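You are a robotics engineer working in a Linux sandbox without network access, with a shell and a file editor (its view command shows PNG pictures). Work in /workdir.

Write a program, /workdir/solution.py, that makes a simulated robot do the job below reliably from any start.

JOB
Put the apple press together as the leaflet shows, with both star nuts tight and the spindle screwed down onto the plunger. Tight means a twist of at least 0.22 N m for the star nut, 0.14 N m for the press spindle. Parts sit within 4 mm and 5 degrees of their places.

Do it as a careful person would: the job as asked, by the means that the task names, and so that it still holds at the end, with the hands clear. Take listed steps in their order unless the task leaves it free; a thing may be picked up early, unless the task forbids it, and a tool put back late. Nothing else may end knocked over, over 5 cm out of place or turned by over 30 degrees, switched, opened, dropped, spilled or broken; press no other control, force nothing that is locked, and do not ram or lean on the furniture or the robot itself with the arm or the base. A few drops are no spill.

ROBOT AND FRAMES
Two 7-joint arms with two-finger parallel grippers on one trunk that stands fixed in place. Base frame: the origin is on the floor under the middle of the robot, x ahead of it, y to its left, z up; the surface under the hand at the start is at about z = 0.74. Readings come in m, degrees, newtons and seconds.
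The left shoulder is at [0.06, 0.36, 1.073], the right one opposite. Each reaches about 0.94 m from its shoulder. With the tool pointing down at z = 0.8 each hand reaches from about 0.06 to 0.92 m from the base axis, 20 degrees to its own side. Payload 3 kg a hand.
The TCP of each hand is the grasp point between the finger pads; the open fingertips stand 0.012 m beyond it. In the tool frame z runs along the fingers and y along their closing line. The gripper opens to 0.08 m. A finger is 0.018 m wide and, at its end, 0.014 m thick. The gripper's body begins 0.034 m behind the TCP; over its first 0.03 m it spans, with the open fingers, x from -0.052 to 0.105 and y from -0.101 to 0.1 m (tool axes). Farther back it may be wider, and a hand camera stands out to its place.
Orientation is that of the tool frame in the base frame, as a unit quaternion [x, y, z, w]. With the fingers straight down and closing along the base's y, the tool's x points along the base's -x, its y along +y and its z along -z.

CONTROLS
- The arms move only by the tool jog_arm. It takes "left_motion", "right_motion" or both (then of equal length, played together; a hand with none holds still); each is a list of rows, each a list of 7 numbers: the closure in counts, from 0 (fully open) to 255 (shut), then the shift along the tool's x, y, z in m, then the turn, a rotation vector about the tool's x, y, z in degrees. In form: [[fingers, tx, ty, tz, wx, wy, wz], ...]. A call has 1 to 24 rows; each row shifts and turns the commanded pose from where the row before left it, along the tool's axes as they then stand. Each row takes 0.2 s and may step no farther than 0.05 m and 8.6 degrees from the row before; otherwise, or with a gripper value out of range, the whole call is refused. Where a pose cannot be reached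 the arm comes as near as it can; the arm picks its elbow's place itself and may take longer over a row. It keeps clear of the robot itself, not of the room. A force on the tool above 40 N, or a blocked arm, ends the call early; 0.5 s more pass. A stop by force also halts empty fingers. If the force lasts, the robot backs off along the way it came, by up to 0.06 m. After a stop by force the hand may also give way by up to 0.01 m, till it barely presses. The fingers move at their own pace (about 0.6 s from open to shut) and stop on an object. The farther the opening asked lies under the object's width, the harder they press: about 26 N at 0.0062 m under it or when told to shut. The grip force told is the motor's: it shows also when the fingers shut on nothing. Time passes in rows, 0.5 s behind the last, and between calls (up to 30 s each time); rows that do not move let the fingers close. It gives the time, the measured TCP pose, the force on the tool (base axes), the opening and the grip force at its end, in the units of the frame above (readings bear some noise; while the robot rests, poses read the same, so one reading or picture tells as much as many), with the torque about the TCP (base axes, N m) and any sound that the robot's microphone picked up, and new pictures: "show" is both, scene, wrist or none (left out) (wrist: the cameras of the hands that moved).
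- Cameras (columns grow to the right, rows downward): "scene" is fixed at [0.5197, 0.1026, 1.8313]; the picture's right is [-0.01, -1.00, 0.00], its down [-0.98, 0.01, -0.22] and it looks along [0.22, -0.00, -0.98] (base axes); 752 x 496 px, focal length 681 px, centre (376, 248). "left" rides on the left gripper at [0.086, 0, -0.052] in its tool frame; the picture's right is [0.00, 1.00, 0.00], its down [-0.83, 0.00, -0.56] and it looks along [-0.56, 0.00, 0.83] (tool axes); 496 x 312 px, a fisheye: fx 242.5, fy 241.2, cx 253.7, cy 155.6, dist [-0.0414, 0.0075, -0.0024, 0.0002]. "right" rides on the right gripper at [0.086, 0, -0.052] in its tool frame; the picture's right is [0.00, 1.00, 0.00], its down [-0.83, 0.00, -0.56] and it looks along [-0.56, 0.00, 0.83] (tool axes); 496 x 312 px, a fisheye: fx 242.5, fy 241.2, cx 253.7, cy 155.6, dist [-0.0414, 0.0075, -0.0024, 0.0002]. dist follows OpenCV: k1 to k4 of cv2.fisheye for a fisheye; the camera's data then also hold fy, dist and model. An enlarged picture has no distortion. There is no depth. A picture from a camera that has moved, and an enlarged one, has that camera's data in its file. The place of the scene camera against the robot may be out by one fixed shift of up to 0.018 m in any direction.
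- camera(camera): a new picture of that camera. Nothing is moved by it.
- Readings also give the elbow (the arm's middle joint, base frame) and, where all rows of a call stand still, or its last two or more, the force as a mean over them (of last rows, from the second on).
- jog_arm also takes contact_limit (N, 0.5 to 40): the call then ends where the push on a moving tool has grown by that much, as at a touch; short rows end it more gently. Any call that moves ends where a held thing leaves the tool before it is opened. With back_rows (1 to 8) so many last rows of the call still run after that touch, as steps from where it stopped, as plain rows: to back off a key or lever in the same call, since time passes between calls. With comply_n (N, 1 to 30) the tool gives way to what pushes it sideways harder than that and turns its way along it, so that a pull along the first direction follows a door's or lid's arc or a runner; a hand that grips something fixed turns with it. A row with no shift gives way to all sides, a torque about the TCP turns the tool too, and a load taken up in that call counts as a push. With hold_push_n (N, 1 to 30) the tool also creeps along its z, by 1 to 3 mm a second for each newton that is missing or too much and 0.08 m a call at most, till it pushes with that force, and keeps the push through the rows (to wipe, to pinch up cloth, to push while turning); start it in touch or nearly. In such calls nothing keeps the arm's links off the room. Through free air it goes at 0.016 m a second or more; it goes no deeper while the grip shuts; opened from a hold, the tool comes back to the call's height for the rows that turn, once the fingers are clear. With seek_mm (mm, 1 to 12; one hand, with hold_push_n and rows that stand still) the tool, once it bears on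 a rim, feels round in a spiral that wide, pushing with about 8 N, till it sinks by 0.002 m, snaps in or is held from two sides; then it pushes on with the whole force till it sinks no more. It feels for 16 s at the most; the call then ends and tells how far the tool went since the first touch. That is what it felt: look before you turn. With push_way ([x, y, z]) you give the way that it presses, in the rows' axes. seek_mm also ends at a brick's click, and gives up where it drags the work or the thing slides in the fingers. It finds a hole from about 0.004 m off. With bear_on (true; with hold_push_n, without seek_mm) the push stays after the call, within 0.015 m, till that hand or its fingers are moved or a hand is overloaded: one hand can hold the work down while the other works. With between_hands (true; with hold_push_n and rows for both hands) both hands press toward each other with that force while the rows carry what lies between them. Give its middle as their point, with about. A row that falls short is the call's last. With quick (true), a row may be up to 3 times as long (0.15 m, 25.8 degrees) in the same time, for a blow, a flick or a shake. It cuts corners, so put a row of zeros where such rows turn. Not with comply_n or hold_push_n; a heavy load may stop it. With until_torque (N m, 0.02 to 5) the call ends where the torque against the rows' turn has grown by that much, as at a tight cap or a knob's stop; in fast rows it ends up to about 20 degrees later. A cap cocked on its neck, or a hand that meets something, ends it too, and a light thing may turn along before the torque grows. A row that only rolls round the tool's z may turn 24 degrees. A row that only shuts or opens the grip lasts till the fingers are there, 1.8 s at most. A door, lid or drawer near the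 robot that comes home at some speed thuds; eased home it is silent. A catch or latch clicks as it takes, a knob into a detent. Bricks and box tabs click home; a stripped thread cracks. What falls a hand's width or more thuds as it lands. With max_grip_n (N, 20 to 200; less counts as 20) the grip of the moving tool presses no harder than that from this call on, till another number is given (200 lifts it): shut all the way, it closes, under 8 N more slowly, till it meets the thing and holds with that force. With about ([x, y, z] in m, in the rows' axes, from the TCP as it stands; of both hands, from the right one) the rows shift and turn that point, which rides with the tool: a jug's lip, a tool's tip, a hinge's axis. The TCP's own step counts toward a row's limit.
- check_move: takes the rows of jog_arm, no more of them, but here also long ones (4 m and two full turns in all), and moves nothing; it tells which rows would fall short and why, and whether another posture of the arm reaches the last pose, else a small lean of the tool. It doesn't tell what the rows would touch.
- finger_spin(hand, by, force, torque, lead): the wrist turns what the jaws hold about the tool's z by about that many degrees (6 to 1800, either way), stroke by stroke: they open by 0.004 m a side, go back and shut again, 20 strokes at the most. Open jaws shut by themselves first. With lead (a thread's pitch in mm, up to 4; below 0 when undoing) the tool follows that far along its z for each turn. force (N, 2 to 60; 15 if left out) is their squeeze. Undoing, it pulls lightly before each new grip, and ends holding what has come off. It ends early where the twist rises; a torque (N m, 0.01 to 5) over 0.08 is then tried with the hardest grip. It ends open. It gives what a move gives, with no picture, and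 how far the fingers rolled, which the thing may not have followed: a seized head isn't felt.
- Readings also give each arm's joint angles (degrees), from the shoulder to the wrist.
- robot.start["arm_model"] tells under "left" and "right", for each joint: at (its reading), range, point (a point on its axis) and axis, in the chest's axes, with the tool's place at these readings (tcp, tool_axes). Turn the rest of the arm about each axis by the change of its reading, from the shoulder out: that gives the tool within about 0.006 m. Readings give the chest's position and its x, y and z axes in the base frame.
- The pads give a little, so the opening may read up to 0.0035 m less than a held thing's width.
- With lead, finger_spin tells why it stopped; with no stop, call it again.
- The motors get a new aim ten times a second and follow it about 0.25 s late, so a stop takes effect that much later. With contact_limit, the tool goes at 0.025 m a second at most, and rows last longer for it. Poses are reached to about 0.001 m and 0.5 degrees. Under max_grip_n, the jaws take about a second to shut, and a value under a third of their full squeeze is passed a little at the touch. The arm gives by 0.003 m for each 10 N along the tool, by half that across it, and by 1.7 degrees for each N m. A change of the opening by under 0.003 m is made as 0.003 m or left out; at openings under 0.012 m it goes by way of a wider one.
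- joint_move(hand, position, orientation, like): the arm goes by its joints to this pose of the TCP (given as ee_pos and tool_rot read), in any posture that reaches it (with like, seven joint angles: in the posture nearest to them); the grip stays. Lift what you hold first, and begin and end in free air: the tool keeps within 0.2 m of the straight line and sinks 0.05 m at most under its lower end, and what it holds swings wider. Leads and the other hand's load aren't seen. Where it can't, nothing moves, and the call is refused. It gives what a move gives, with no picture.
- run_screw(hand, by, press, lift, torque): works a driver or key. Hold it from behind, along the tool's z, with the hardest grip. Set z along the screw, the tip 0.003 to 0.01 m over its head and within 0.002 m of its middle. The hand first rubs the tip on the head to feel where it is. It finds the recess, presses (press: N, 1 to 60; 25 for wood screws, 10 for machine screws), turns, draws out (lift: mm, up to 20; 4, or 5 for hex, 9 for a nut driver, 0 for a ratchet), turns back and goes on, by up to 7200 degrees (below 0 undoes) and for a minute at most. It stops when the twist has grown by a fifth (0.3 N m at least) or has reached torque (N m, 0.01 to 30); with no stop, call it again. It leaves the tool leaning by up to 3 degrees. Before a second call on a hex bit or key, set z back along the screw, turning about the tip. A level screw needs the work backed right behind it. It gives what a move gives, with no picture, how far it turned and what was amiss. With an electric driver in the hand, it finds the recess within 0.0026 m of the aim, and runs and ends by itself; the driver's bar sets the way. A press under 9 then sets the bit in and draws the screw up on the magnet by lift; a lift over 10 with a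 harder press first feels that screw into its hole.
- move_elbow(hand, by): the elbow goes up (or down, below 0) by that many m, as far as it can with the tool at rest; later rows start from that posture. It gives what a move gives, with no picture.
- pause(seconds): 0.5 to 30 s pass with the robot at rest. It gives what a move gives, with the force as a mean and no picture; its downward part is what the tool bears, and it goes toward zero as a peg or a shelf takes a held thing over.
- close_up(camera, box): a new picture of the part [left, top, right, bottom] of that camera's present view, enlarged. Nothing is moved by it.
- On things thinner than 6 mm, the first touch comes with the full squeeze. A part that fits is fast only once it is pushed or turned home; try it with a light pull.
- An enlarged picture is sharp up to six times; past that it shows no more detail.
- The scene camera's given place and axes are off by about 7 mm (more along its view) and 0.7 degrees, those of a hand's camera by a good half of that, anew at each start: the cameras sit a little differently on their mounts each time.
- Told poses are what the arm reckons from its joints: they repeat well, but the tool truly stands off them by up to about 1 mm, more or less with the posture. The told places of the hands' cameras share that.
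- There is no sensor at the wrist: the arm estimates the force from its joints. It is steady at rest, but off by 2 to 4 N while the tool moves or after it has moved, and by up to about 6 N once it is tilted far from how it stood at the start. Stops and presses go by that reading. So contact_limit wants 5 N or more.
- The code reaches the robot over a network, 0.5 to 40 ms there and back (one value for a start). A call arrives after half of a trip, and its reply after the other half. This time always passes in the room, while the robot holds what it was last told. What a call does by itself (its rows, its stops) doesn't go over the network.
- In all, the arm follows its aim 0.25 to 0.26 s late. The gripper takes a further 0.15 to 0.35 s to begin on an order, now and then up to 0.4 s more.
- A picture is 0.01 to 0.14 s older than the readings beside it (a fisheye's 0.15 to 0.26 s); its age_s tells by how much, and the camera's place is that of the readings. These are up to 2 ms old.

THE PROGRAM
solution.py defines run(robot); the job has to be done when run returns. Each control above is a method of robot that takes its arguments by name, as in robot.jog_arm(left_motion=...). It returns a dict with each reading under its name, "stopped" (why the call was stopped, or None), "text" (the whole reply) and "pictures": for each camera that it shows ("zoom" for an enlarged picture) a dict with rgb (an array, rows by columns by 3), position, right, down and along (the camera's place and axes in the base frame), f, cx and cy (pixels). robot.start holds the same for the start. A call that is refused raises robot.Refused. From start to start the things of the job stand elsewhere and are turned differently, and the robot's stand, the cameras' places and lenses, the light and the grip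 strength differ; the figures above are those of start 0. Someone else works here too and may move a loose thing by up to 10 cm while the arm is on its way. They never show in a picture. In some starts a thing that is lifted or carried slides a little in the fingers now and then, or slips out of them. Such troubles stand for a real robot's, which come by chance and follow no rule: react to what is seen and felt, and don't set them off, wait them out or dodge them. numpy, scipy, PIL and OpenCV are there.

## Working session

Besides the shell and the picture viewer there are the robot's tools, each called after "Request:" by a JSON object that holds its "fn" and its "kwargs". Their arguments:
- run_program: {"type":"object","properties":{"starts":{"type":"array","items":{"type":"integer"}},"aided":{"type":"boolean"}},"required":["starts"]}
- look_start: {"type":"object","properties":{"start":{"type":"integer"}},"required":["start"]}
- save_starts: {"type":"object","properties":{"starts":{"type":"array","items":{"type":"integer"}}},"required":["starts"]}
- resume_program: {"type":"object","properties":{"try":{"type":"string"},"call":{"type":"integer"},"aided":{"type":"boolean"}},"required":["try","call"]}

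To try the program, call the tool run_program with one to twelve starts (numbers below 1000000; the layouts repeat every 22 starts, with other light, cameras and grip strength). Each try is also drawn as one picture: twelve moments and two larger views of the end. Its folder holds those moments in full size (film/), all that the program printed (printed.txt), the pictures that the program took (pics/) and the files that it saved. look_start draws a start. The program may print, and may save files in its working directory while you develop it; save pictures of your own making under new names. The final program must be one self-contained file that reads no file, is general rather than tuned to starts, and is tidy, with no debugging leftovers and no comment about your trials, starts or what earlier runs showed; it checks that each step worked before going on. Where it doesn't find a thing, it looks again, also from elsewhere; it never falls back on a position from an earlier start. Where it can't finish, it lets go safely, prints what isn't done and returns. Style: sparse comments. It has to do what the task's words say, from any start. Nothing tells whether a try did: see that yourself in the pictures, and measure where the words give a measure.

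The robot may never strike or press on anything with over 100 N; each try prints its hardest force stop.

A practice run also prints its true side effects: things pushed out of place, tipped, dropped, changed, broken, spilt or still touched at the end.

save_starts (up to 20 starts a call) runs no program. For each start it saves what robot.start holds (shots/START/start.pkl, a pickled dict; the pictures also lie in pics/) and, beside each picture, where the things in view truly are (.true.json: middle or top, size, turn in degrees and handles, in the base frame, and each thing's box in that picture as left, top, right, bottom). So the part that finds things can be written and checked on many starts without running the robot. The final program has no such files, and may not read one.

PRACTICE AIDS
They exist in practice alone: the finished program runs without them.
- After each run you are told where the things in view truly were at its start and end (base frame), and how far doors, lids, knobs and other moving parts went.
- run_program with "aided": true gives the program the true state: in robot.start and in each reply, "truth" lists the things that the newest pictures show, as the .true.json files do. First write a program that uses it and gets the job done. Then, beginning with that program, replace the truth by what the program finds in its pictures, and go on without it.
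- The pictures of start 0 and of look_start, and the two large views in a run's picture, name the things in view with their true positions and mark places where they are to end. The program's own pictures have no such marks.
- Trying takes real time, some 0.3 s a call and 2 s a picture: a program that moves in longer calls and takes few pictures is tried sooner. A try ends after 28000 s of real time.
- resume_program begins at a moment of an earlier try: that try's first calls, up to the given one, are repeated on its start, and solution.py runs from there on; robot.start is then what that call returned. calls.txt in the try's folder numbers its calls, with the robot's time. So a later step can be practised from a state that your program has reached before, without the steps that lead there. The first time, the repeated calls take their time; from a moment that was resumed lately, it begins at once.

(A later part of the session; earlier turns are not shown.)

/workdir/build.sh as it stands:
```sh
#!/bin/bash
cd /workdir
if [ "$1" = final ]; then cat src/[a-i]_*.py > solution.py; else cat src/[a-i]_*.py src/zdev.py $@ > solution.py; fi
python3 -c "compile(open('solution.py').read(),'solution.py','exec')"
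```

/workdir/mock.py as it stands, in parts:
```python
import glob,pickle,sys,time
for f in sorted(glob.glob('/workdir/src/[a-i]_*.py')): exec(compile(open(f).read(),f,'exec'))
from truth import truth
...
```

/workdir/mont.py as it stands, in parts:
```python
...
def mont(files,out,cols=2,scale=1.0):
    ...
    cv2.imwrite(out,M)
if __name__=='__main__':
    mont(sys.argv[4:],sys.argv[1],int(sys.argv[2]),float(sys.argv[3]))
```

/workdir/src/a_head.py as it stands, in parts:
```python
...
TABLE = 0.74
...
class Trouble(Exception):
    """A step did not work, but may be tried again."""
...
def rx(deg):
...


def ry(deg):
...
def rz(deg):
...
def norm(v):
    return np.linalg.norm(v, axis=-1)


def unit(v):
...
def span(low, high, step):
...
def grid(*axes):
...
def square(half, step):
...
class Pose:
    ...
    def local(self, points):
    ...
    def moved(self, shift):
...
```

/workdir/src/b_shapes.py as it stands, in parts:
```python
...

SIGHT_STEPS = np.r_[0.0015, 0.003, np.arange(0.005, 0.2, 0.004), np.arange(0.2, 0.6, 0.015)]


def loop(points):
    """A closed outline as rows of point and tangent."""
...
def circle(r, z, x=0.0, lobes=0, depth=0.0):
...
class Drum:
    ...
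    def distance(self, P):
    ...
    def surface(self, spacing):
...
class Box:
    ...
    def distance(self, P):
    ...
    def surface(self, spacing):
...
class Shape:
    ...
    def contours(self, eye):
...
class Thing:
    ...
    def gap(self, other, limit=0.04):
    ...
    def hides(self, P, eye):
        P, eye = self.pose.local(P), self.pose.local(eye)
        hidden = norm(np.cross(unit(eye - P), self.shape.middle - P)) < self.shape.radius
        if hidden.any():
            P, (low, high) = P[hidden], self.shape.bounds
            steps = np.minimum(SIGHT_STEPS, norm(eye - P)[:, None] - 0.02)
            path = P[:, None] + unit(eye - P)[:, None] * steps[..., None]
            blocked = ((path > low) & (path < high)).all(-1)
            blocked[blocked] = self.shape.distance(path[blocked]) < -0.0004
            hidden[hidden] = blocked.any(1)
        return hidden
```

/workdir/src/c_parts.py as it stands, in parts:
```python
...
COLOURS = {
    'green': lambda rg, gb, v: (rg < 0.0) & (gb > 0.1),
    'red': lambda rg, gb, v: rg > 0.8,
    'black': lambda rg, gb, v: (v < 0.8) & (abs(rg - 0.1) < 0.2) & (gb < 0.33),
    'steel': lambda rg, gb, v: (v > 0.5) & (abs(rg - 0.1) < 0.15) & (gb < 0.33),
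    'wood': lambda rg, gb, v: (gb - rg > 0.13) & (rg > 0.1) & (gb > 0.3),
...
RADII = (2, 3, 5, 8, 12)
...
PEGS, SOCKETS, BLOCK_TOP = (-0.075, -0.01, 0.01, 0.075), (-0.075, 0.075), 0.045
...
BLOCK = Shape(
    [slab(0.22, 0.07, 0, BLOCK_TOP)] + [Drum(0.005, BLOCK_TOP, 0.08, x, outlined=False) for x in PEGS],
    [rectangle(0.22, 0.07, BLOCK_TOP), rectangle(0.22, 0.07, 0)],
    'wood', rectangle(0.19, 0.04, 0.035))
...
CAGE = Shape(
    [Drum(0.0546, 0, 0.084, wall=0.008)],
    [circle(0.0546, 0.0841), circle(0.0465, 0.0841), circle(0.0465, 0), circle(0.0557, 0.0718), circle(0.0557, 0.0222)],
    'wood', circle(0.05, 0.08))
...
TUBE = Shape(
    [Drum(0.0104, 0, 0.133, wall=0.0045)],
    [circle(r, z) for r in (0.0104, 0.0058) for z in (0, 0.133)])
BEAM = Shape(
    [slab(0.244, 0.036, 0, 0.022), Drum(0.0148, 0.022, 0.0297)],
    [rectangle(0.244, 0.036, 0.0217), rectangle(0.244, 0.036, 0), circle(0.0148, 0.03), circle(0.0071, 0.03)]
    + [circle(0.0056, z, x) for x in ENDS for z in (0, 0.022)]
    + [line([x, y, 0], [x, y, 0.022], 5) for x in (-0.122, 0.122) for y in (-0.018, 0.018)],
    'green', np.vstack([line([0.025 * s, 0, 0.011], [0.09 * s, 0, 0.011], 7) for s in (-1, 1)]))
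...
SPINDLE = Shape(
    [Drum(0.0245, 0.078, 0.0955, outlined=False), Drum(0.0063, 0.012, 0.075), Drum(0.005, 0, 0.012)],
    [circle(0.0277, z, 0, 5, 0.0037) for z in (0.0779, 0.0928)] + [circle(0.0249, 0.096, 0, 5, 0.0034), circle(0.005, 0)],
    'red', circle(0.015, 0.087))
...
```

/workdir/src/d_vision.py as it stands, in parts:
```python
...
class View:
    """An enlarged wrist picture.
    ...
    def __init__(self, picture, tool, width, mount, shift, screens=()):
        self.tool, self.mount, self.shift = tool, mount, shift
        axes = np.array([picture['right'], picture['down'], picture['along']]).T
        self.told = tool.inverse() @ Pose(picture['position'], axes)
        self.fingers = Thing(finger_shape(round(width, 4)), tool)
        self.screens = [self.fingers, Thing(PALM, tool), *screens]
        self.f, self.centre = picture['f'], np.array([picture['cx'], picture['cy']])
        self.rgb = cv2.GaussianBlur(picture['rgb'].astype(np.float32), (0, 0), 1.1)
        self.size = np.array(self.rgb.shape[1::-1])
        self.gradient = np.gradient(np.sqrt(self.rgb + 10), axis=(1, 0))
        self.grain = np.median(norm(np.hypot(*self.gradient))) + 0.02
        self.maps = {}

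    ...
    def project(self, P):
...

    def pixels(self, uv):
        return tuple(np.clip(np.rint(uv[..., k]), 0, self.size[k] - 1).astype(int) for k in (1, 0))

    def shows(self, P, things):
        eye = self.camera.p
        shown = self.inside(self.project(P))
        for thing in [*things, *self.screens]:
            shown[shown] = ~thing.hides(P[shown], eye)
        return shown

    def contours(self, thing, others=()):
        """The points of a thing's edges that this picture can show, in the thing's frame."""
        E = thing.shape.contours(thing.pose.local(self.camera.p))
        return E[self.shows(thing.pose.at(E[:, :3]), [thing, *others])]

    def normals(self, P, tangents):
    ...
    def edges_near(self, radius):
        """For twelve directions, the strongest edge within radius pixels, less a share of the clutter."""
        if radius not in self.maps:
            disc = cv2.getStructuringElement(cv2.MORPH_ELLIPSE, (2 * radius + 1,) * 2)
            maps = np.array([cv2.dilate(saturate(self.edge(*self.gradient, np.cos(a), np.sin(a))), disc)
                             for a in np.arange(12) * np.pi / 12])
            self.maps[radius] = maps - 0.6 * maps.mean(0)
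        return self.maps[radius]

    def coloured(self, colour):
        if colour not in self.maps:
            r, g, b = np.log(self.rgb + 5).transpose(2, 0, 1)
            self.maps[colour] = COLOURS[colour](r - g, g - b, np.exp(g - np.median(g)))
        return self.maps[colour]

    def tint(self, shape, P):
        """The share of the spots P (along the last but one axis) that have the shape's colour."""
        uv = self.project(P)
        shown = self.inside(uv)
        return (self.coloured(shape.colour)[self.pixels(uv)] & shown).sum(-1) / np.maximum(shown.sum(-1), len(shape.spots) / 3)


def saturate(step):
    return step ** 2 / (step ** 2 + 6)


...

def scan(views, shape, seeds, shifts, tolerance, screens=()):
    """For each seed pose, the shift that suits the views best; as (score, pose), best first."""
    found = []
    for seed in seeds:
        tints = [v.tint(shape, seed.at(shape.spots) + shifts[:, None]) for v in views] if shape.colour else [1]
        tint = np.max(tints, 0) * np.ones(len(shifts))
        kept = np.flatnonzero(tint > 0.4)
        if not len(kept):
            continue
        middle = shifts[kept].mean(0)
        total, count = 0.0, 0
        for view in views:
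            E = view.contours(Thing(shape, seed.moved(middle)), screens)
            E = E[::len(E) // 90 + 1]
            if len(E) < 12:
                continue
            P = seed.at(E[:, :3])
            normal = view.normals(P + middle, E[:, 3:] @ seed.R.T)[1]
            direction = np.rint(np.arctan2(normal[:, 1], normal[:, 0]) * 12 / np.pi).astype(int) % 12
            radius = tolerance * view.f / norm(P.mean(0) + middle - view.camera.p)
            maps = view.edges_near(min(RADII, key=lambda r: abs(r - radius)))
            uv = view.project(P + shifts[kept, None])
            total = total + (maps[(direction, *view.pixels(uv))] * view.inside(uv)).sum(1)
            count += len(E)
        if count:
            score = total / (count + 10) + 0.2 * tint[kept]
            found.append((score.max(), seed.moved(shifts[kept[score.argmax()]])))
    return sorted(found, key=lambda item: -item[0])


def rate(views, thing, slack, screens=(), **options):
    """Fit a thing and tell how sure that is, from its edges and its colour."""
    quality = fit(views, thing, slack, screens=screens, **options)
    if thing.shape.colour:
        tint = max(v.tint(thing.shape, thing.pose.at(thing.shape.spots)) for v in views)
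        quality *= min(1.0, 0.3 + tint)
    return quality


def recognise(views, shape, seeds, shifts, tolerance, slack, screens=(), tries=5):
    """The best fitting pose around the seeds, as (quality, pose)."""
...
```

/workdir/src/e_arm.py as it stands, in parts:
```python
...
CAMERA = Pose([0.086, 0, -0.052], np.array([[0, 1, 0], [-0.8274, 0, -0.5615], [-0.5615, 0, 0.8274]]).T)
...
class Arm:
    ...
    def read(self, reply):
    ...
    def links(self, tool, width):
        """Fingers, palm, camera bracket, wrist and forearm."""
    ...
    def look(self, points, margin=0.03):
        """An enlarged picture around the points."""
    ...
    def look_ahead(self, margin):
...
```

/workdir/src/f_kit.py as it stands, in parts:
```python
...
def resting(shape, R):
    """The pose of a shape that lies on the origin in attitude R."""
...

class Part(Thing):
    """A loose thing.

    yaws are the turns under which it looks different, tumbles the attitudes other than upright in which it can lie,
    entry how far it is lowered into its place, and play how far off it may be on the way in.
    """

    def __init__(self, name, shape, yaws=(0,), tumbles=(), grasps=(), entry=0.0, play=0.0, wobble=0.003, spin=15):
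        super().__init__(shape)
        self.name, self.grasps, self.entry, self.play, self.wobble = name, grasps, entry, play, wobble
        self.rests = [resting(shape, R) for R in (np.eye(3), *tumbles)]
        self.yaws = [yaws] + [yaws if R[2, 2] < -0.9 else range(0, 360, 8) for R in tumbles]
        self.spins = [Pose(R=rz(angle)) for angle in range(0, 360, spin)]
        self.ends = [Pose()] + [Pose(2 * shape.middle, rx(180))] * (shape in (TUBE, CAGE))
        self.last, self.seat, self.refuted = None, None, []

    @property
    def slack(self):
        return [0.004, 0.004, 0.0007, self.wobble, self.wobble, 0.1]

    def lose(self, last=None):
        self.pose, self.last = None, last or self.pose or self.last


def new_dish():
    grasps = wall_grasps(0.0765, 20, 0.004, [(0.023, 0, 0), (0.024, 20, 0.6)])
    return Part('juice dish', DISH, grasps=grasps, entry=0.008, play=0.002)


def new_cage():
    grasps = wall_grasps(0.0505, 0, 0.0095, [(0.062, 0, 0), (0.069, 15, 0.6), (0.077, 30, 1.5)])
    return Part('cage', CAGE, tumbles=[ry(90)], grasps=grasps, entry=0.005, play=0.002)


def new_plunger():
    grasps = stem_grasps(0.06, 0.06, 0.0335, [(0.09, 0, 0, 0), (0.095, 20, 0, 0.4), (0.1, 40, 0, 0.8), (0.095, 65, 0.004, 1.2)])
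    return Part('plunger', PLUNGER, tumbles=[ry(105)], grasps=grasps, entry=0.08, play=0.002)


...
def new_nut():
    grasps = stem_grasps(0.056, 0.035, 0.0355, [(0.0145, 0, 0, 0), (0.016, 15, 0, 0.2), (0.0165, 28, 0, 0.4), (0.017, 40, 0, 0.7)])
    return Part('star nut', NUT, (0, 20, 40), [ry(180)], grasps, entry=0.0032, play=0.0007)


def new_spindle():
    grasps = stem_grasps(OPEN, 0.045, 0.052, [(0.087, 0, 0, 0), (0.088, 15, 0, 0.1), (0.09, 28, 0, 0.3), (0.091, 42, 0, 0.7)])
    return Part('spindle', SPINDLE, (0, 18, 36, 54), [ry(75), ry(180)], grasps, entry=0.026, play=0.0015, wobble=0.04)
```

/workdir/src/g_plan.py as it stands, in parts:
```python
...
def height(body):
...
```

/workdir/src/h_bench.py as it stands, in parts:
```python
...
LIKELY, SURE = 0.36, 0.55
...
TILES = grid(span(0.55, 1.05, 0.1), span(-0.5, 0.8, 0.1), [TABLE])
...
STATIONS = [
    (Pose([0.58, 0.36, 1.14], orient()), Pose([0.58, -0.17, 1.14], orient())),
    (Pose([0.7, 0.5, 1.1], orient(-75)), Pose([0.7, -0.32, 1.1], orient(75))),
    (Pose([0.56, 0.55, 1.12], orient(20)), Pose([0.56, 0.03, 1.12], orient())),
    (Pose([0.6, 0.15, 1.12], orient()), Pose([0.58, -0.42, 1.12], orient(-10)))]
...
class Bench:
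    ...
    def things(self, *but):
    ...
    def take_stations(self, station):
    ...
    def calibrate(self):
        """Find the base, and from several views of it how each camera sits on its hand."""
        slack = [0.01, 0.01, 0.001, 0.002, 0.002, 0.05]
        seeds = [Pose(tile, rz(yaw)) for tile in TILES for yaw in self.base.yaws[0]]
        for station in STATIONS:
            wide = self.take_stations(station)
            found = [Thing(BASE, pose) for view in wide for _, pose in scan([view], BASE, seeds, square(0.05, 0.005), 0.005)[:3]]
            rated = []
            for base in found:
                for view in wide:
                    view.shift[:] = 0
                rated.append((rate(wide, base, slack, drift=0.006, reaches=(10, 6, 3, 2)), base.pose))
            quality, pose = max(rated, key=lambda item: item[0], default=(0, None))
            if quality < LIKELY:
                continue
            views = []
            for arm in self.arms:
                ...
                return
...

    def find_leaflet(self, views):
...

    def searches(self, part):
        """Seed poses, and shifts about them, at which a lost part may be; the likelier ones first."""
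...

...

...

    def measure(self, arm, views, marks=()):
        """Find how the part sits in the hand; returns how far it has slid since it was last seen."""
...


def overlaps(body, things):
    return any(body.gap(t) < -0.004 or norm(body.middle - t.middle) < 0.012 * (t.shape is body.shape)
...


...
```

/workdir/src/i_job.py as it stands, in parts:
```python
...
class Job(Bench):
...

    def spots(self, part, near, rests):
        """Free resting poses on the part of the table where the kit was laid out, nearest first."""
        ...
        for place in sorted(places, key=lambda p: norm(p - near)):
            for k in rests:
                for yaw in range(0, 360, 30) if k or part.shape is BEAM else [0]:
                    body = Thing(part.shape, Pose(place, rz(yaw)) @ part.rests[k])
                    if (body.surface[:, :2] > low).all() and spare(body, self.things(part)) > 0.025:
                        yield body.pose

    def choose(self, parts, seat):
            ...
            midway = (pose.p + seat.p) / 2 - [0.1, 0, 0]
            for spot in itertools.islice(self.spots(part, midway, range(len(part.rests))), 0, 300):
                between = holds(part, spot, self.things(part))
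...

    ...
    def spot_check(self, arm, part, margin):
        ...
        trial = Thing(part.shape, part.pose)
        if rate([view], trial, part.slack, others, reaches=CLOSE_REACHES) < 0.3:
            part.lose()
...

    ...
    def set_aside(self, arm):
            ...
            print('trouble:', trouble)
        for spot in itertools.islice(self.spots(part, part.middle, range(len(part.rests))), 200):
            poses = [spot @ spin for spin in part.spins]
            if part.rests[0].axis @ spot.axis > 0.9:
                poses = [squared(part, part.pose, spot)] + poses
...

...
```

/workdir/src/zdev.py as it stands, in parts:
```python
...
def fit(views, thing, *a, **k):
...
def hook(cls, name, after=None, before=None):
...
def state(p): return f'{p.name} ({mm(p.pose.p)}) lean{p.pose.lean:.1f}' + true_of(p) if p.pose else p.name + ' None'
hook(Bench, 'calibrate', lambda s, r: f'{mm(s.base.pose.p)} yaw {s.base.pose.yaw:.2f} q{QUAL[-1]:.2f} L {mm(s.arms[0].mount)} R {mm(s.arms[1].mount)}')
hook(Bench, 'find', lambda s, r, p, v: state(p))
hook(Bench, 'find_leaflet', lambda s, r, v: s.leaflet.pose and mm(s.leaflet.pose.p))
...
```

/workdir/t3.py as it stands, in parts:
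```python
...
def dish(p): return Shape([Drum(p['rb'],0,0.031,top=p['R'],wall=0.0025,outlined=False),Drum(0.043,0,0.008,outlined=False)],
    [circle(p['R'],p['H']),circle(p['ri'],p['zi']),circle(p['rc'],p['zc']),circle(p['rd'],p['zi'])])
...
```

View /workdir/runs/023_start2/film.png

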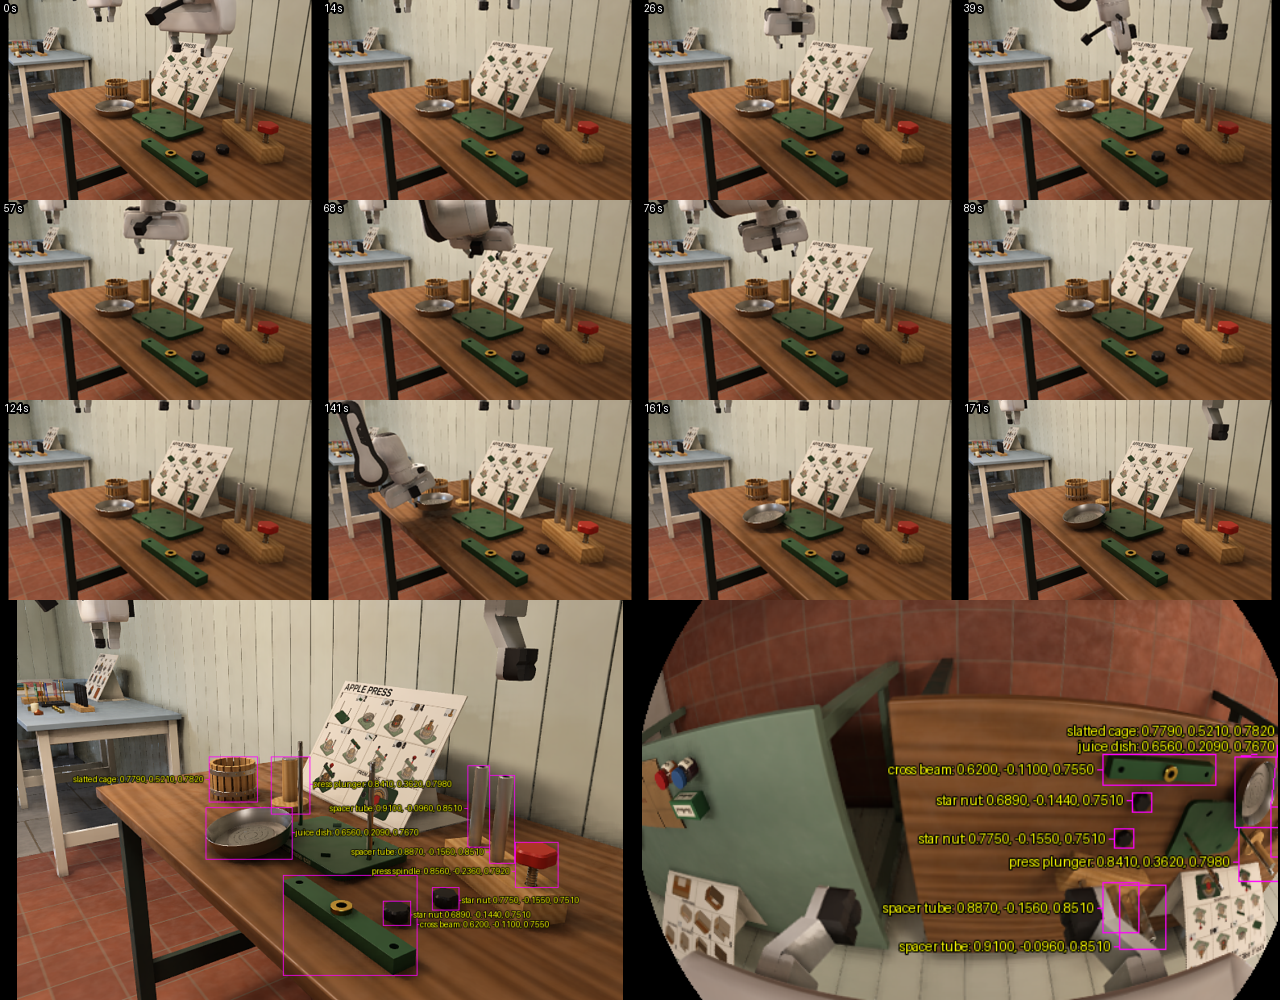

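```bash
cd /workdir && python3 - <<'E'
s=open('src/d_vision.py').read()
a=s.index("    def pixels(self, uv):"); b=s.index("    def shows(self, P, things):")
s=s[:a]+'''    def pixels(self, P, shifts):
        """Flat pixel numbers of the points under each shift; what is out of the picture falls on its border."""
        camera = self.camera
        x, y, z = (np.float32(s)[:, None] + np.float32(q) for q, s in zip(camera.local(P).T, (shifts @ camera.R).T))
        scale = np.float32(self.f) / np.maximum(z, 1e-3)
        u, v = ((c * scale + np.float32(middle + 0.5)).clip(0, int(size) - 1).astype(np.int32)
                for c, middle, size in zip((x, y), self.centre, self.size))
        return v * np.int32(self.size[0]) + u

'''+s[b:]
s=s.replace("""            self.maps[radius] = maps - 0.6 * maps.mean(0)
""","""            self.maps[radius] = np.float32((maps - 0.6 * maps.mean(0)) * self.within).ravel()
""")
s=s.replace("""            self.maps[colour] = COLOURS[colour](r - g, g - b, np.exp(g - np.median(g)))
""","""            self.maps[colour] = (COLOURS[colour](r - g, g - b, np.exp(g - np.median(g))) & self.within).ravel()
""")
a=s.index("    def tint(self, shape, P):"); b=s.index("def saturate(step):")
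s=s[:a]+'''    def tint(self, shape, pose, shifts=np.zeros((1, 3))):
        """For each shift, the share of the shape's spots that have its colour."""
        at = self.pixels(pose.at(shape.spots), shifts)
        return self.coloured(shape.colour)[at].sum(1) / np.maximum(self.within.ravel()[at].sum(1), len(shape.spots) / 3)


'''+s[b:]
s=s.replace("""        self.gradient = np.gradient""","""        self.within = np.pad(np.ones(self.size[::-1] - 6, bool), 3)
        self.gradient = np.gradient""")
a=s.index("def scan(views"); 
s=s[:a]+'''def scan(views, shape, seeds, shifts, tolerance, screens=()):
    """For each seed pose, the shift that suits the views best; as (score, pose), best first."""
    def tints(seed, tried):
        return np.max([v.tint(shape, seed, tried) for v in views], 0) if shape.colour else np.ones(len(tried))

    found = []
    for seed in seeds:
        if len(shifts) > 200 and tints(seed, shifts[::7]).max() < 0.3:
            continue
        tint = tints(seed, shifts)
        kept = shifts[tint > 0.4]
        if not len(kept):
            continue
        middle = kept.mean(0)
        total, count = 0.0, 0
        for view in views:
            E = view.contours(Thing(shape, seed.moved(middle)), screens, 110)
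            if len(E) < 12:
                continue
            P = seed.at(E[:, :3])
            normal = view.normals(P + middle, E[:, 3:] @ seed.R.T)[1]
            direction = np.rint(np.arctan2(normal[:, 1], normal[:, 0]) * 12 / np.pi).astype(int) % 12
            radius = tolerance * view.f / norm(P.mean(0) + middle - view.camera.p)
            maps = view.edges_near(min(RADII, key=lambda r: abs(r - radius)))
            total = total + maps[view.pixels(P, kept) + np.int32(direction * view.within.size)].sum(1)
            count += len(E)
        if count:
            score = total / (count + 15) + 0.2 * tint[tint > 0.4]
            found.append((score.max(), seed.moved(kept[score.argmax()])))
    return sorted(found, key=lambda item: -item[0])


def exposure(views, thing, screens):
    """The largest share of a thing's edges that one of the views can show."""
    return max(len(v.contours(thing, screens)) / len(thing.shape.contours(thing.pose.local(v.camera.p))) for v in views)


def rate(views, thing, slack, screens=(), **options):
    """Fit a thing and tell how sure that is, from its edges, its colour and how much of it shows."""
    quality = fit(views, thing, slack, screens=screens, **options) * min(1.0, exposure(views, thing, screens) / 0.25)
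    if thing.shape.colour:
        quality *= min(1.0, 0.3 + max(v.tint(thing.shape, thing.pose)[0] for v in views))
    return quality


def recognise(views, shape, seeds, shifts, tolerance, slack, screens=(), tries=5):
    """The best fitting pose around the seeds, as (quality, pose)."""
    rated = [(0.0, None)]
    for _, pose in scan(views, shape, seeds, shifts, tolerance, screens)[:tries]:
        thing = Thing(shape, pose)
        rated.append((rate(views, thing, slack, screens), thing.pose))
    return max(rated, key=lambda item: item[0])
'''
s=s.replace('''    def contours(self, thing, others=()):
        """The points of a thing's edges that this picture can show, in the thing's frame."""
        E = thing.shape.contours(thing.pose.local(self.camera.p))
''','''    def contours(self, thing, others=(), most=1000):
        """The points of a thing's edges that this picture can show, in the thing's frame."""
        E = thing.shape.contours(thing.pose.local(self.camera.p))
        E = E[::len(E) // most + 1]
''')
s=s.replace('''        for thing in [*things, *self.screens]:
            shown[shown] = ~thing.hides(P[shown], eye)
''','''        for thing in [*things, *self.screens]:
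            if shown.any():
                shown[shown] = ~thing.hides(P[shown], eye)
''')
open('src/d_vision.py','w').write(s)

s=open('src/b_shapes.py').read()
s=s.replace("""        hidden = norm(np.cross(unit(eye - P), self.shape.middle - P)) < self.shape.radius
        if hidden.any():
            P, (low, high) = P[hidden], self.shape.bounds
            steps = np.minimum(SIGHT_STEPS, norm(eye - P)[:, None] - 0.02)
            path = P[:, None] + unit(eye - P)[:, None] * steps[..., None]
            blocked = ((path > low) & (path < high)).all(-1)
            blocked[blocked] = self.shape.distance(path[blocked]) < -0.0004
            hidden[hidden] = blocked.any(1)
        return hidden
""","""        length = norm(eye - P)
        ray = (eye - P) / length[:, None] + 1e-12
        crossings = (self.shape.bounds[:, None] - P) / ray
        first, last = np.maximum(crossings.min(0).max(1), 0.001), np.minimum(crossings.max(0).min(1), length - 0.02)
        hidden = first < last
        if hidden.any():
            first, last = first[hidden, None], last[hidden, None]
            steps = np.minimum(first + 0.0006 + np.r_[0, np.arange(0.0015, (last - first).max(), 0.003)], last)
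            path = P[hidden, None] + ray[hidden, None] * steps[..., None]
            hidden[hidden] = (self.shape.distance(path) < -0.0004).any(1)
        return hidden
""")
s=s.replace("SIGHT_STEPS = np.r_[0.0015, 0.003, np.arange(0.005, 0.2, 0.004), np.arange(0.2, 0.6, 0.015)]\n\n\n","")
open('src/b_shapes.py','w').write(s)

s=open('src/a_head.py').read()
s=s.replace("    return np.linalg.norm(v, axis=-1)","    return np.sqrt(np.einsum('...i,...i', v, v))")
open('src/a_head.py','w').write(s)

s=open('src/f_kit.py').read()
a=s.index("class Part(Thing):"); b=s.index("def new_dish")
s=s[:a]+'''class Part(Thing):
    """A loose thing.

    yaws are the turns under which it looks different, tumbles the leans at which it can lie other than upright,
    entry how far it is lowered into its place, and play how far off it may be on the way in.
    """

    def __init__(self, name, shape, yaws=(0,), tumbles=(), grasps=(), entry=0.0, play=0.0, wobble=0.003, spin=15):
        super().__init__(shape)
        self.name, self.yaws, self.leans, self.grasps = name, yaws, (0, *tumbles), grasps
        self.entry, self.play, self.wobble = entry, play, wobble
        self.spins = [Pose(R=rz(angle)) for angle in range(0, 360, spin)]
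        self.ends = [Pose()] + [Pose(2 * shape.middle, rx(180))] * (shape in (TUBE, CAGE))
        self.last = self.seat = self.quality = None
        self.askew, self.refuted = False, []

    def slack(self, askew=None):
        if self.askew if askew is None else askew:
            return [0.004] * 3 + [0.07] * 3
        return [0.004, 0.004, 0.0007, self.wobble, self.wobble, 0.1]

    def attitudes(self, leans):
        """Poses on the origin with the part's axis at these leans, in all directions."""
        return [resting(self.shape, rz(way) @ ry(lean) @ rz(yaw - way)) for lean in leans for yaw in self.yaws
                for way in np.linspace(0, 360, max(1, round(44 * np.sin(np.radians(lean)))), endpoint=False)]

    def lose(self, last=None):
        self.pose, self.last = None, last or self.pose or self.last


'''+s[b:]
s=s.replace("tumbles=[ry(90)]","tumbles=[90]").replace("tumbles=[ry(105)]","tumbles=[105]").replace("[ry(180)], grasps","[90, 180], grasps").replace("[ry(75), ry(180)]","[75, 180]")
open('src/f_kit.py','w').write(s)

s=open('src/h_bench.py').read()
s=s.replace("for yaw in self.base.yaws[0]]","for yaw in self.base.yaws]")
a=s.index("    def searches(self, part):"); b=s.index("    def measure(self")
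s=s[:a]+'''    def levels(self, place, part):
        """The heights on which a thing may have come to lie near a place."""
        tops = [TABLE] + [thing.pose.at(solid.bounds[1])[2] for thing in self.things(part, self.leaflet)
                          for solid in thing.shape.solids
                          if norm((thing.middle - place)[:2]) < thing.shape.radius + 0.04 and np.ptp(solid.bounds[:, 1]) > 0.03]
        return [low for low in tops if not any(0 < low - top < 0.006 for top in tops)]

    def searches(self, part):
        """Seed poses, shifts about them and whether they are askew, for a lost part; the likelier ones first."""
        def on(places, leans):
            return [pose.moved(place) for pose in part.attitudes(leans) for place in places], square(0.05, 0.004)

        holes = {TUBE: (PEGS, BLOCK_TOP), SPINDLE: (SOCKETS, 0.004)}.get(part.shape)
        if holes and self.block.pose:
            seeds = [self.block.pose @ Pose([x, 0, holes[1]], rz(yaw)) for x in holes[0] for yaw in part.yaws]
            yield seeds, square(0.008, 0.002), False
        yield *on(TILES, [0]), False
        if part.last:
            near = square(0.1, 0.1) + [*part.last.at(part.shape.middle)[:2], TABLE]
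            raised = [[*place[:2], z] for place in near for z in self.levels(place, part)]
            most = 91 if len(part.ends) > 1 else 181
            slanted = [a for a in range(10, most, 10) if min(abs(a - lean) for lean in part.leans) < 45]
            yield [part.last], grid(*[span(-0.012, 0.012, 0.004)] * 3), True
            yield *on(raised, part.leans), True
            yield *on(TILES, part.leans[1:]), True
            yield *on(raised, slanted), True

    def find(self, part, wide, views):
        others = self.things(part)
        best = LIKELY, None, False
        for seeds, shifts, askew in self.searches(part):
            trials = (Thing(part.shape, pose) for _, pose in scan(wide, part.shape, seeds, shifts, 0.003, others))
            for trial in itertools.islice((t for t in trials if plausible(part, t, others, 0.008)), 12 if askew else 6):
                quality = rate(views, trial, part.slack(askew), others) - 0.02 * askew
                if quality > best[0] and plausible(part, trial, others, 0.004):
                    best = quality, trial.pose, askew
            if best[1] and best[0] > 0.85 * (part.quality or 0):
                break
        quality, part.pose, part.askew = best
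        if part.pose:
            part.quality = part.quality or quality
        return part.pose and quality > 0.75 * part.quality

    def refresh(self, views, parts):
        """Refit the parts that the views show; those that are not there any more are lost."""
        for part in parts:
            others = self.things(part)
            if part.pose and exposure(views, part, others) > 0.25:
                trial = Thing(part.shape, part.pose)
                if rate(views, trial, part.slack(), others) > 0.72 * part.quality:
                    part.pose = trial.pose
                else:
                    part.lose()

    def survey(self, needed):
        """Look the table over and find what has moved; from other places too, while a part is missing or doubtful."""
        loose = [self.block] + [part for part in self.parts if not part.seat]
        wide, views, doubtful = [], [], []
        for station in STATIONS:
            wide += self.take_stations(station)
            views += wide[-2:]
            views += [arm.look((arm.pose @ CAMERA).at([side, 0, 0.5]), 0.2) for arm in self.arms for side in (-0.12, 0.12)]
            if not self.leaflet.pose:
                self.find_leaflet(wide)
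            self.refresh(views, [part for part in loose if part not in doubtful])
            doubtful = [part for part in loose if (part in doubtful or not part.pose) and not self.find(part, wide, views)]
            if not doubtful:
                break
        if not any(part.pose for part in needed):
            raise Trouble(f'the {needed[0].name} was not found')
        corners = np.vstack([t.surface[:, :2] for t in self.things(self.leaflet)])
        self.area = self.area or (corners.min(0), corners.max(0))

'''+s[b:]
a=s.index("def overlaps(")
s=s[:a]+'''def plausible(part, body, things, give):
    """Whether a part can be there: borne by something, inside nothing, and not where it was sought in vain."""
    gaps = [body.gap(t) for t in things]
    inside = [gap < -give and not (t.shape is BLOCK and body.shape in (TUBE, SPINDLE) and body.pose.lean < 10)
              or t.shape is body.shape and norm(body.middle - t.middle) < 0.012 for gap, t in zip(gaps, things)]
    return (not any(inside) and height(body) > -give and min(height(body), *gaps) < 2 * give
            and all(norm(body.middle - place) > 0.012 for place in part.refuted))
'''
open('src/h_bench.py','w').write(s)

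s=open('src/i_job.py').read()
s=s.replace("part.slack, others","part.slack(), others")
s=s.replace('''    def spots(self, part, near, rests):''','''    def spots(self, part, near):''')
s=s.replace('''            for k in rests:
                for yaw in range(0, 360, 30) if k or part.shape is BEAM else [0]:
                    body = Thing(part.shape, Pose(place, rz(yaw)) @ part.rests[k])
''','''            for lean in part.leans:
                for yaw in range(0, 360, 30) if lean % 180 or part.shape is BEAM else [0]:
                    body = Thing(part.shape, resting(part.shape, rz(yaw) @ ry(lean)).moved(place))
''')
s=s.replace("self.spots(part, midway, range(len(part.rests))), 0, 300)","self.spots(part, midway), 300)")
s=s.replace("self.spots(part, part.middle, range(len(part.rests))), 200)","self.spots(part, part.middle), 200)")
s=s.replace("if part.rests[0].axis @ spot.axis > 0.9:","if spot.lean < 1:")
open('src/i_job.py','w').write(s)
s=open('src/zdev.py').read()
s=s.replace("hook(Bench, 'find', lambda s, r, p, v: state(p))","hook(Bench, 'find', lambda s, r, p, *v: state(p) + f' sure {bool(r)} askew {p.askew} ref {p.quality or 0:.2f}')")
open('src/zdev.py','w').write(s)
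E
cat > rep.py <<'E'
# offline replay helpers
import glob,pickle,sys,time
for f in sorted(glob.glob('/workdir/src/[a-i]_*.py')): exec(compile(open(f).read(),f,'exec'))
from mont import mont
np.set_printoptions(precision=4,suppress=True,linewidth=200)
def mm(v): return ','.join('%.1f' % (x * 1000) for x in np.atleast_1d(v))
class Robot:
    def __init__(s): s.start=pickle.load(open('/workdir/shots/0/start.pkl','rb'))
def load(run):
    L=pickle.load(open(glob.glob(f'/workdir/runs/{run}*/log.pkl')[0],'rb'))
    for l in L: l['pic']['rgb']=cv2.imdecode(l['pic']['rgb'],1)
    return L
def job_at(l):
    j=Job(Robot())
    for t,(n,p) in zip((j.base,j.block,j.leaflet,*j.parts),l['things']): t.pose=p and Pose(*p)
    for a,(p,R,w) in zip(j.arms,l['arms']): a.pose=a.aim=Pose(p,R); a.width=w
    return j
def view(l):
    j=job_at(l); o=j.arms[l['hand']=='left']
    return View(l['pic'],Pose(l['p'],l['R']),l['w'],l['mount'].copy(),np.zeros(3),o.links(o.pose,o.width))
def draw(view,things,screens=(),scale=1):
    im=np.clip(view.rgb[...,::-1],0,255).astype(np.uint8).copy()
    if scale!=1: im=cv2.resize(im,None,fx=scale,fy=scale,interpolation=cv2.INTER_CUBIC)
    for t in things:
        E=view.contours(t,[o for o in list(things)+list(screens) if o is not t])
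        for u in (view.project(t.pose.at(E[:,:3]))+0.5)*scale-0.5:
            cv2.circle(im,(int(round(u[0]*16)),int(round(u[1]*16))),14,(255,255,0),-1,cv2.LINE_AA,4)
    return im
if __name__=='__main__':
    L=load(sys.argv[1]); ims=[]
    for i in map(int,sys.argv[2:]):
        l=L[i]; j=job_at(L[min(i+1,len(L)-1)] if 0 else l); v=view(l)
        im=draw(v,j.things(j.leaflet)); cv2.putText(im,f"{i} {l['tag']} {l['hand']}",(5,15),0,0.5,(255,255,255),1); ims.append(im)
    mont(ims,'/workdir/v/a.png',min(len(ims),3),1 if len(ims)<=6 else 0.7)
E
cat > t8.py <<'E'
from rep import *
L=load('023'); j=job_at(L[12]); V=[view(l) for l in L[12:18]]
t=time.time(); j.find_leaflet(V[:2]); print('leaflet',j.leaflet.pose.p,time.time()-t)
for p in [j.block]+j.parts:
    t=time.time(); r=j.find(p,V[:2],V); print(p.name,r,p.pose and p.pose.p,round(p.quality,2),round(exposure(V,p,j.things(p)),2),'%.1fs'%(time.time()-t))
V=[view(l) for l in L[21:27]]; j.dish.lose(Pose([0.645,0.2,0.79]))
t=time.time(); r=j.find(j.dish,V[:2],V); print(r,j.dish.middle,j.dish.pose.lean,j.dish.askew,time.time()-t,rate(V,j.dish,j.dish.slack(),j.things(j.dish)))
mont([draw(v,j.things()) for v in V],'v/a.png',3,1)
E
OMP_NUM_THREADS=1 python3 t8.py
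```

```text
leaflet [0.998  0.2837 0.8757] 3.0669519901275635
peg block True [ 0.8831 -0.1657  0.7395] 0.59 0.72 4.6s
cross beam True [ 0.6201 -0.1104  0.7393] 0.78 0.69 3.1s
juice dish True [0.6775 0.3368 0.7402] 0.6 1.0 0.4s
cage True [0.7786 0.5202 0.7397] 0.72 0.72 0.4s
spindle True [ 0.8541 -0.2343  0.7436] 0.6 0.56 0.2s
plunger True [0.8411 0.3619 0.7395] 0.64 0.81 0.5s
star nut True [ 0.7746 -0.1553  0.7401] 0.54 0.73 0.4s
star nut True [ 0.689  -0.145   0.7401] 0.5 0.72 0.3s
spacer tube True [ 0.9087 -0.0964  0.7843] 0.46 0.82 0.2s
spacer tube True [ 0.885  -0.1568  0.7844] 0.45 0.81 0.1s
True [0.6561 0.2083 0.7644] 9.705660517553518 True 1.4929282665252686 0.623892422809757
```

View /workdir/v/a.png

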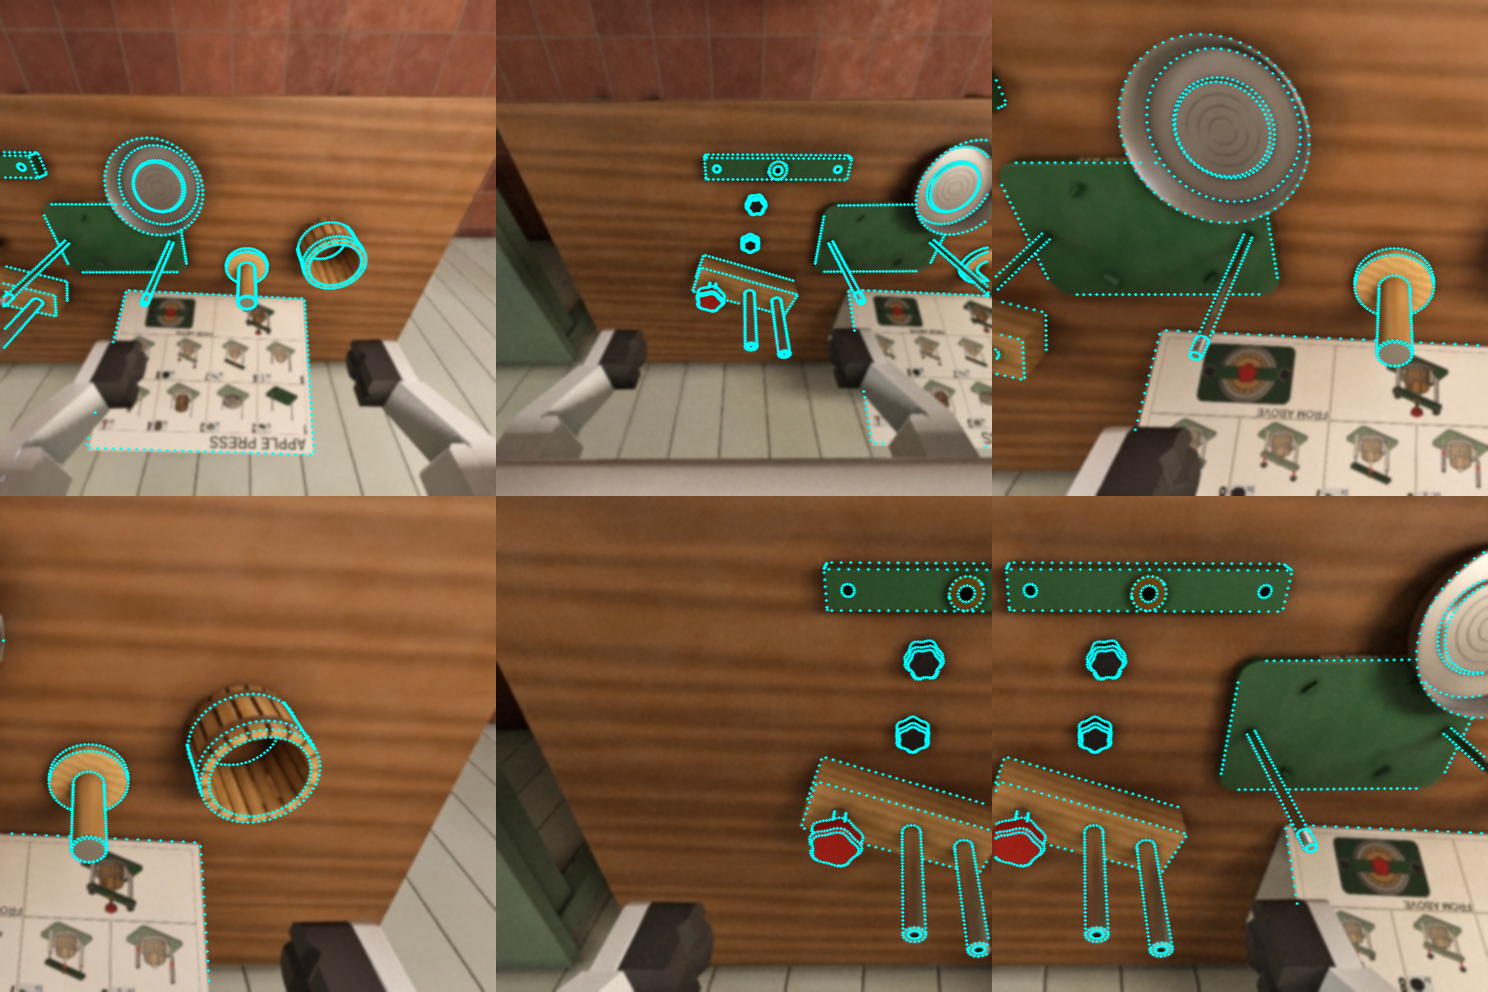

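```bash
cd /workdir && python3 - <<'E'
s=open('src/h_bench.py').read()
s=s.replace("""            views += wide[-2:]
            views += [arm.look((arm.pose @ CAMERA).at([side, 0, 0.5]), 0.2) for arm in self.arms for side in (-0.12, 0.12)]
""","""            views += wide[-2:] + [arm.look_ahead(0.18) for arm in self.arms]
""")
open('src/h_bench.py','w').write(s)
E
./build.sh
```

```text
(no output)
```

Request:
{"fn": "run_program", "kwargs": {"starts": [2,0], "aided": true}}

```text
start 2: the program ran to its end; ended at 647 s after 453 calls; force stops 1, the hardest at 40 N; side effects: press plunger on the floor; picture: runs/024_start2/film.png
truly, at the start (base frame, m): juice dish middle [0.678, 0.337, 0.755], turned -89.0 degrees; slatted cage middle [0.779, 0.521, 0.782], turned -69.0 degrees; press plunger middle [0.841, 0.362, 0.798], turned -70.0 degrees; spacer tube middle [0.91, -0.096, 0.851], turned -111.0 degrees; spacer tube middle [0.887, -0.156, 0.851], turned -111.0 degrees; cross beam middle [0.62, -0.11, 0.755], turned -91.0 degrees; star nut middle [0.775, -0.155, 0.751], turned -91.0 degrees; star nut middle [0.689, -0.144, 0.751], turned -56.0 degrees; press spindle middle [0.856, -0.236, 0.792], turned -111.0 degrees; peg block middle [0.883, -0.166, 0.78], turned -111.0 degrees; apple press base middle [0.77, 0.11, 0.832], turned -90.0 degrees
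truly, at the end (base frame, m): juice dish middle [0.772, 0.11, 0.772], turned -88.0 degrees; slatted cage middle [0.773, 0.109, 0.803], turned -93.0 degrees; press plunger middle [1.053, 0.408, 0.03], turned 21.0 degrees; spacer tube middle [0.91, -0.096, 0.851], turned -111.0 degrees; spacer tube middle [0.887, -0.156, 0.851], turned -111.0 degrees; cross beam middle [0.62, -0.11, 0.755], turned -91.0 degrees; star nut middle [0.775, -0.155, 0.751], turned -91.0 degrees; star nut middle [0.689, -0.144, 0.751], turned -56.0 degrees; press spindle middle [0.856, -0.236, 0.792], turned -111.0 degrees
trouble: the plunger sits too far askew in the hand
trouble: the plunger slipped out of the left hand
trouble: the plunger sits too far askew in the hand
trouble: the left hand was stopped on its way
trouble: the plunger sits too far askew in the hand
trouble: the plunger sits too far askew in the hand
trouble: the plunger sits too far askew in the hand
trouble: the plunger slipped out of the left hand
trouble: no way to bring the plunger to its place
stopped, as too many attempts failed; not done: plunger in the cage, spacer tube on its rod, spacer tube on its rod, cross beam on the tubes, star nut tight, star nut tight, spindle screwed down

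start 0: the program ran to its end; ended at 1289 s after 738 calls; force stops 0; side effects: none; picture: runs/024_start0/film.png
truly, at the start (base frame, m): juice dish middle [0.668, 0.342, 0.755], turned -94.0 degrees; slatted cage middle [0.823, 0.479, 0.782], turned -90.0 degrees; press plunger middle [0.824, 0.348, 0.798], turned -106.0 degrees; spacer tube middle [0.9, -0.151, 0.851], turned -114.0 degrees; spacer tube middle [0.873, -0.21, 0.851], turned -114.0 degrees; cross beam middle [0.616, -0.179, 0.755], turned -102.0 degrees; star nut middle [0.737, -0.125, 0.751], turned -65.0 degrees; star nut middle [0.706, -0.224, 0.751], turned -56.0 degrees; press spindle middle [0.839, -0.287, 0.792], turned -114.0 degrees; peg block middle [0.869, -0.219, 0.78], turned -114.0 degrees; apple press base middle [0.77, 0.11, 0.832], turned -90.0 degrees
truly, at the end (base frame, m): juice dish middle [0.77, 0.11, 0.772], turned -100.0 degrees; slatted cage middle [0.768, 0.11, 0.803], turned -105.0 degrees; press plunger middle [0.767, 0.111, 0.824], turned -121.0 degrees; spacer tube middle [0.77, 0.212, 0.823], turned -82.0 degrees; spacer tube middle [0.769, 0.007, 0.823], turned -83.0 degrees; cross beam middle [0.769, 0.109, 0.905], turned -90.0 degrees; star nut middle [0.825, 0.208, 0.775], turned 96.0 degrees; star nut middle [0.77, 0.007, 0.923], turned -66.0 degrees; press spindle middle [0.838, -0.287, 0.792], turned -114.0 degrees
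trouble: the right hand fell short of its goal
trouble: the spacer tube slipped out of the right hand
trouble: the cross beam slipped out of the left hand
trouble: the star nut slipped out of the right hand
trouble: the star nut does not sit right
trouble: the star nut has come off
trouble: no way to bring the star nut to its place
trouble: no way to bring the star nut to its place
trouble: no way to bring the star nut to its place
trouble: no way to bring the star nut to its place
trouble: no way to bring the star nut to its place
trouble: no way to bring the star nut to its place
stopped, as too many attempts failed; not done: star nut tight, spindle screwed down
```

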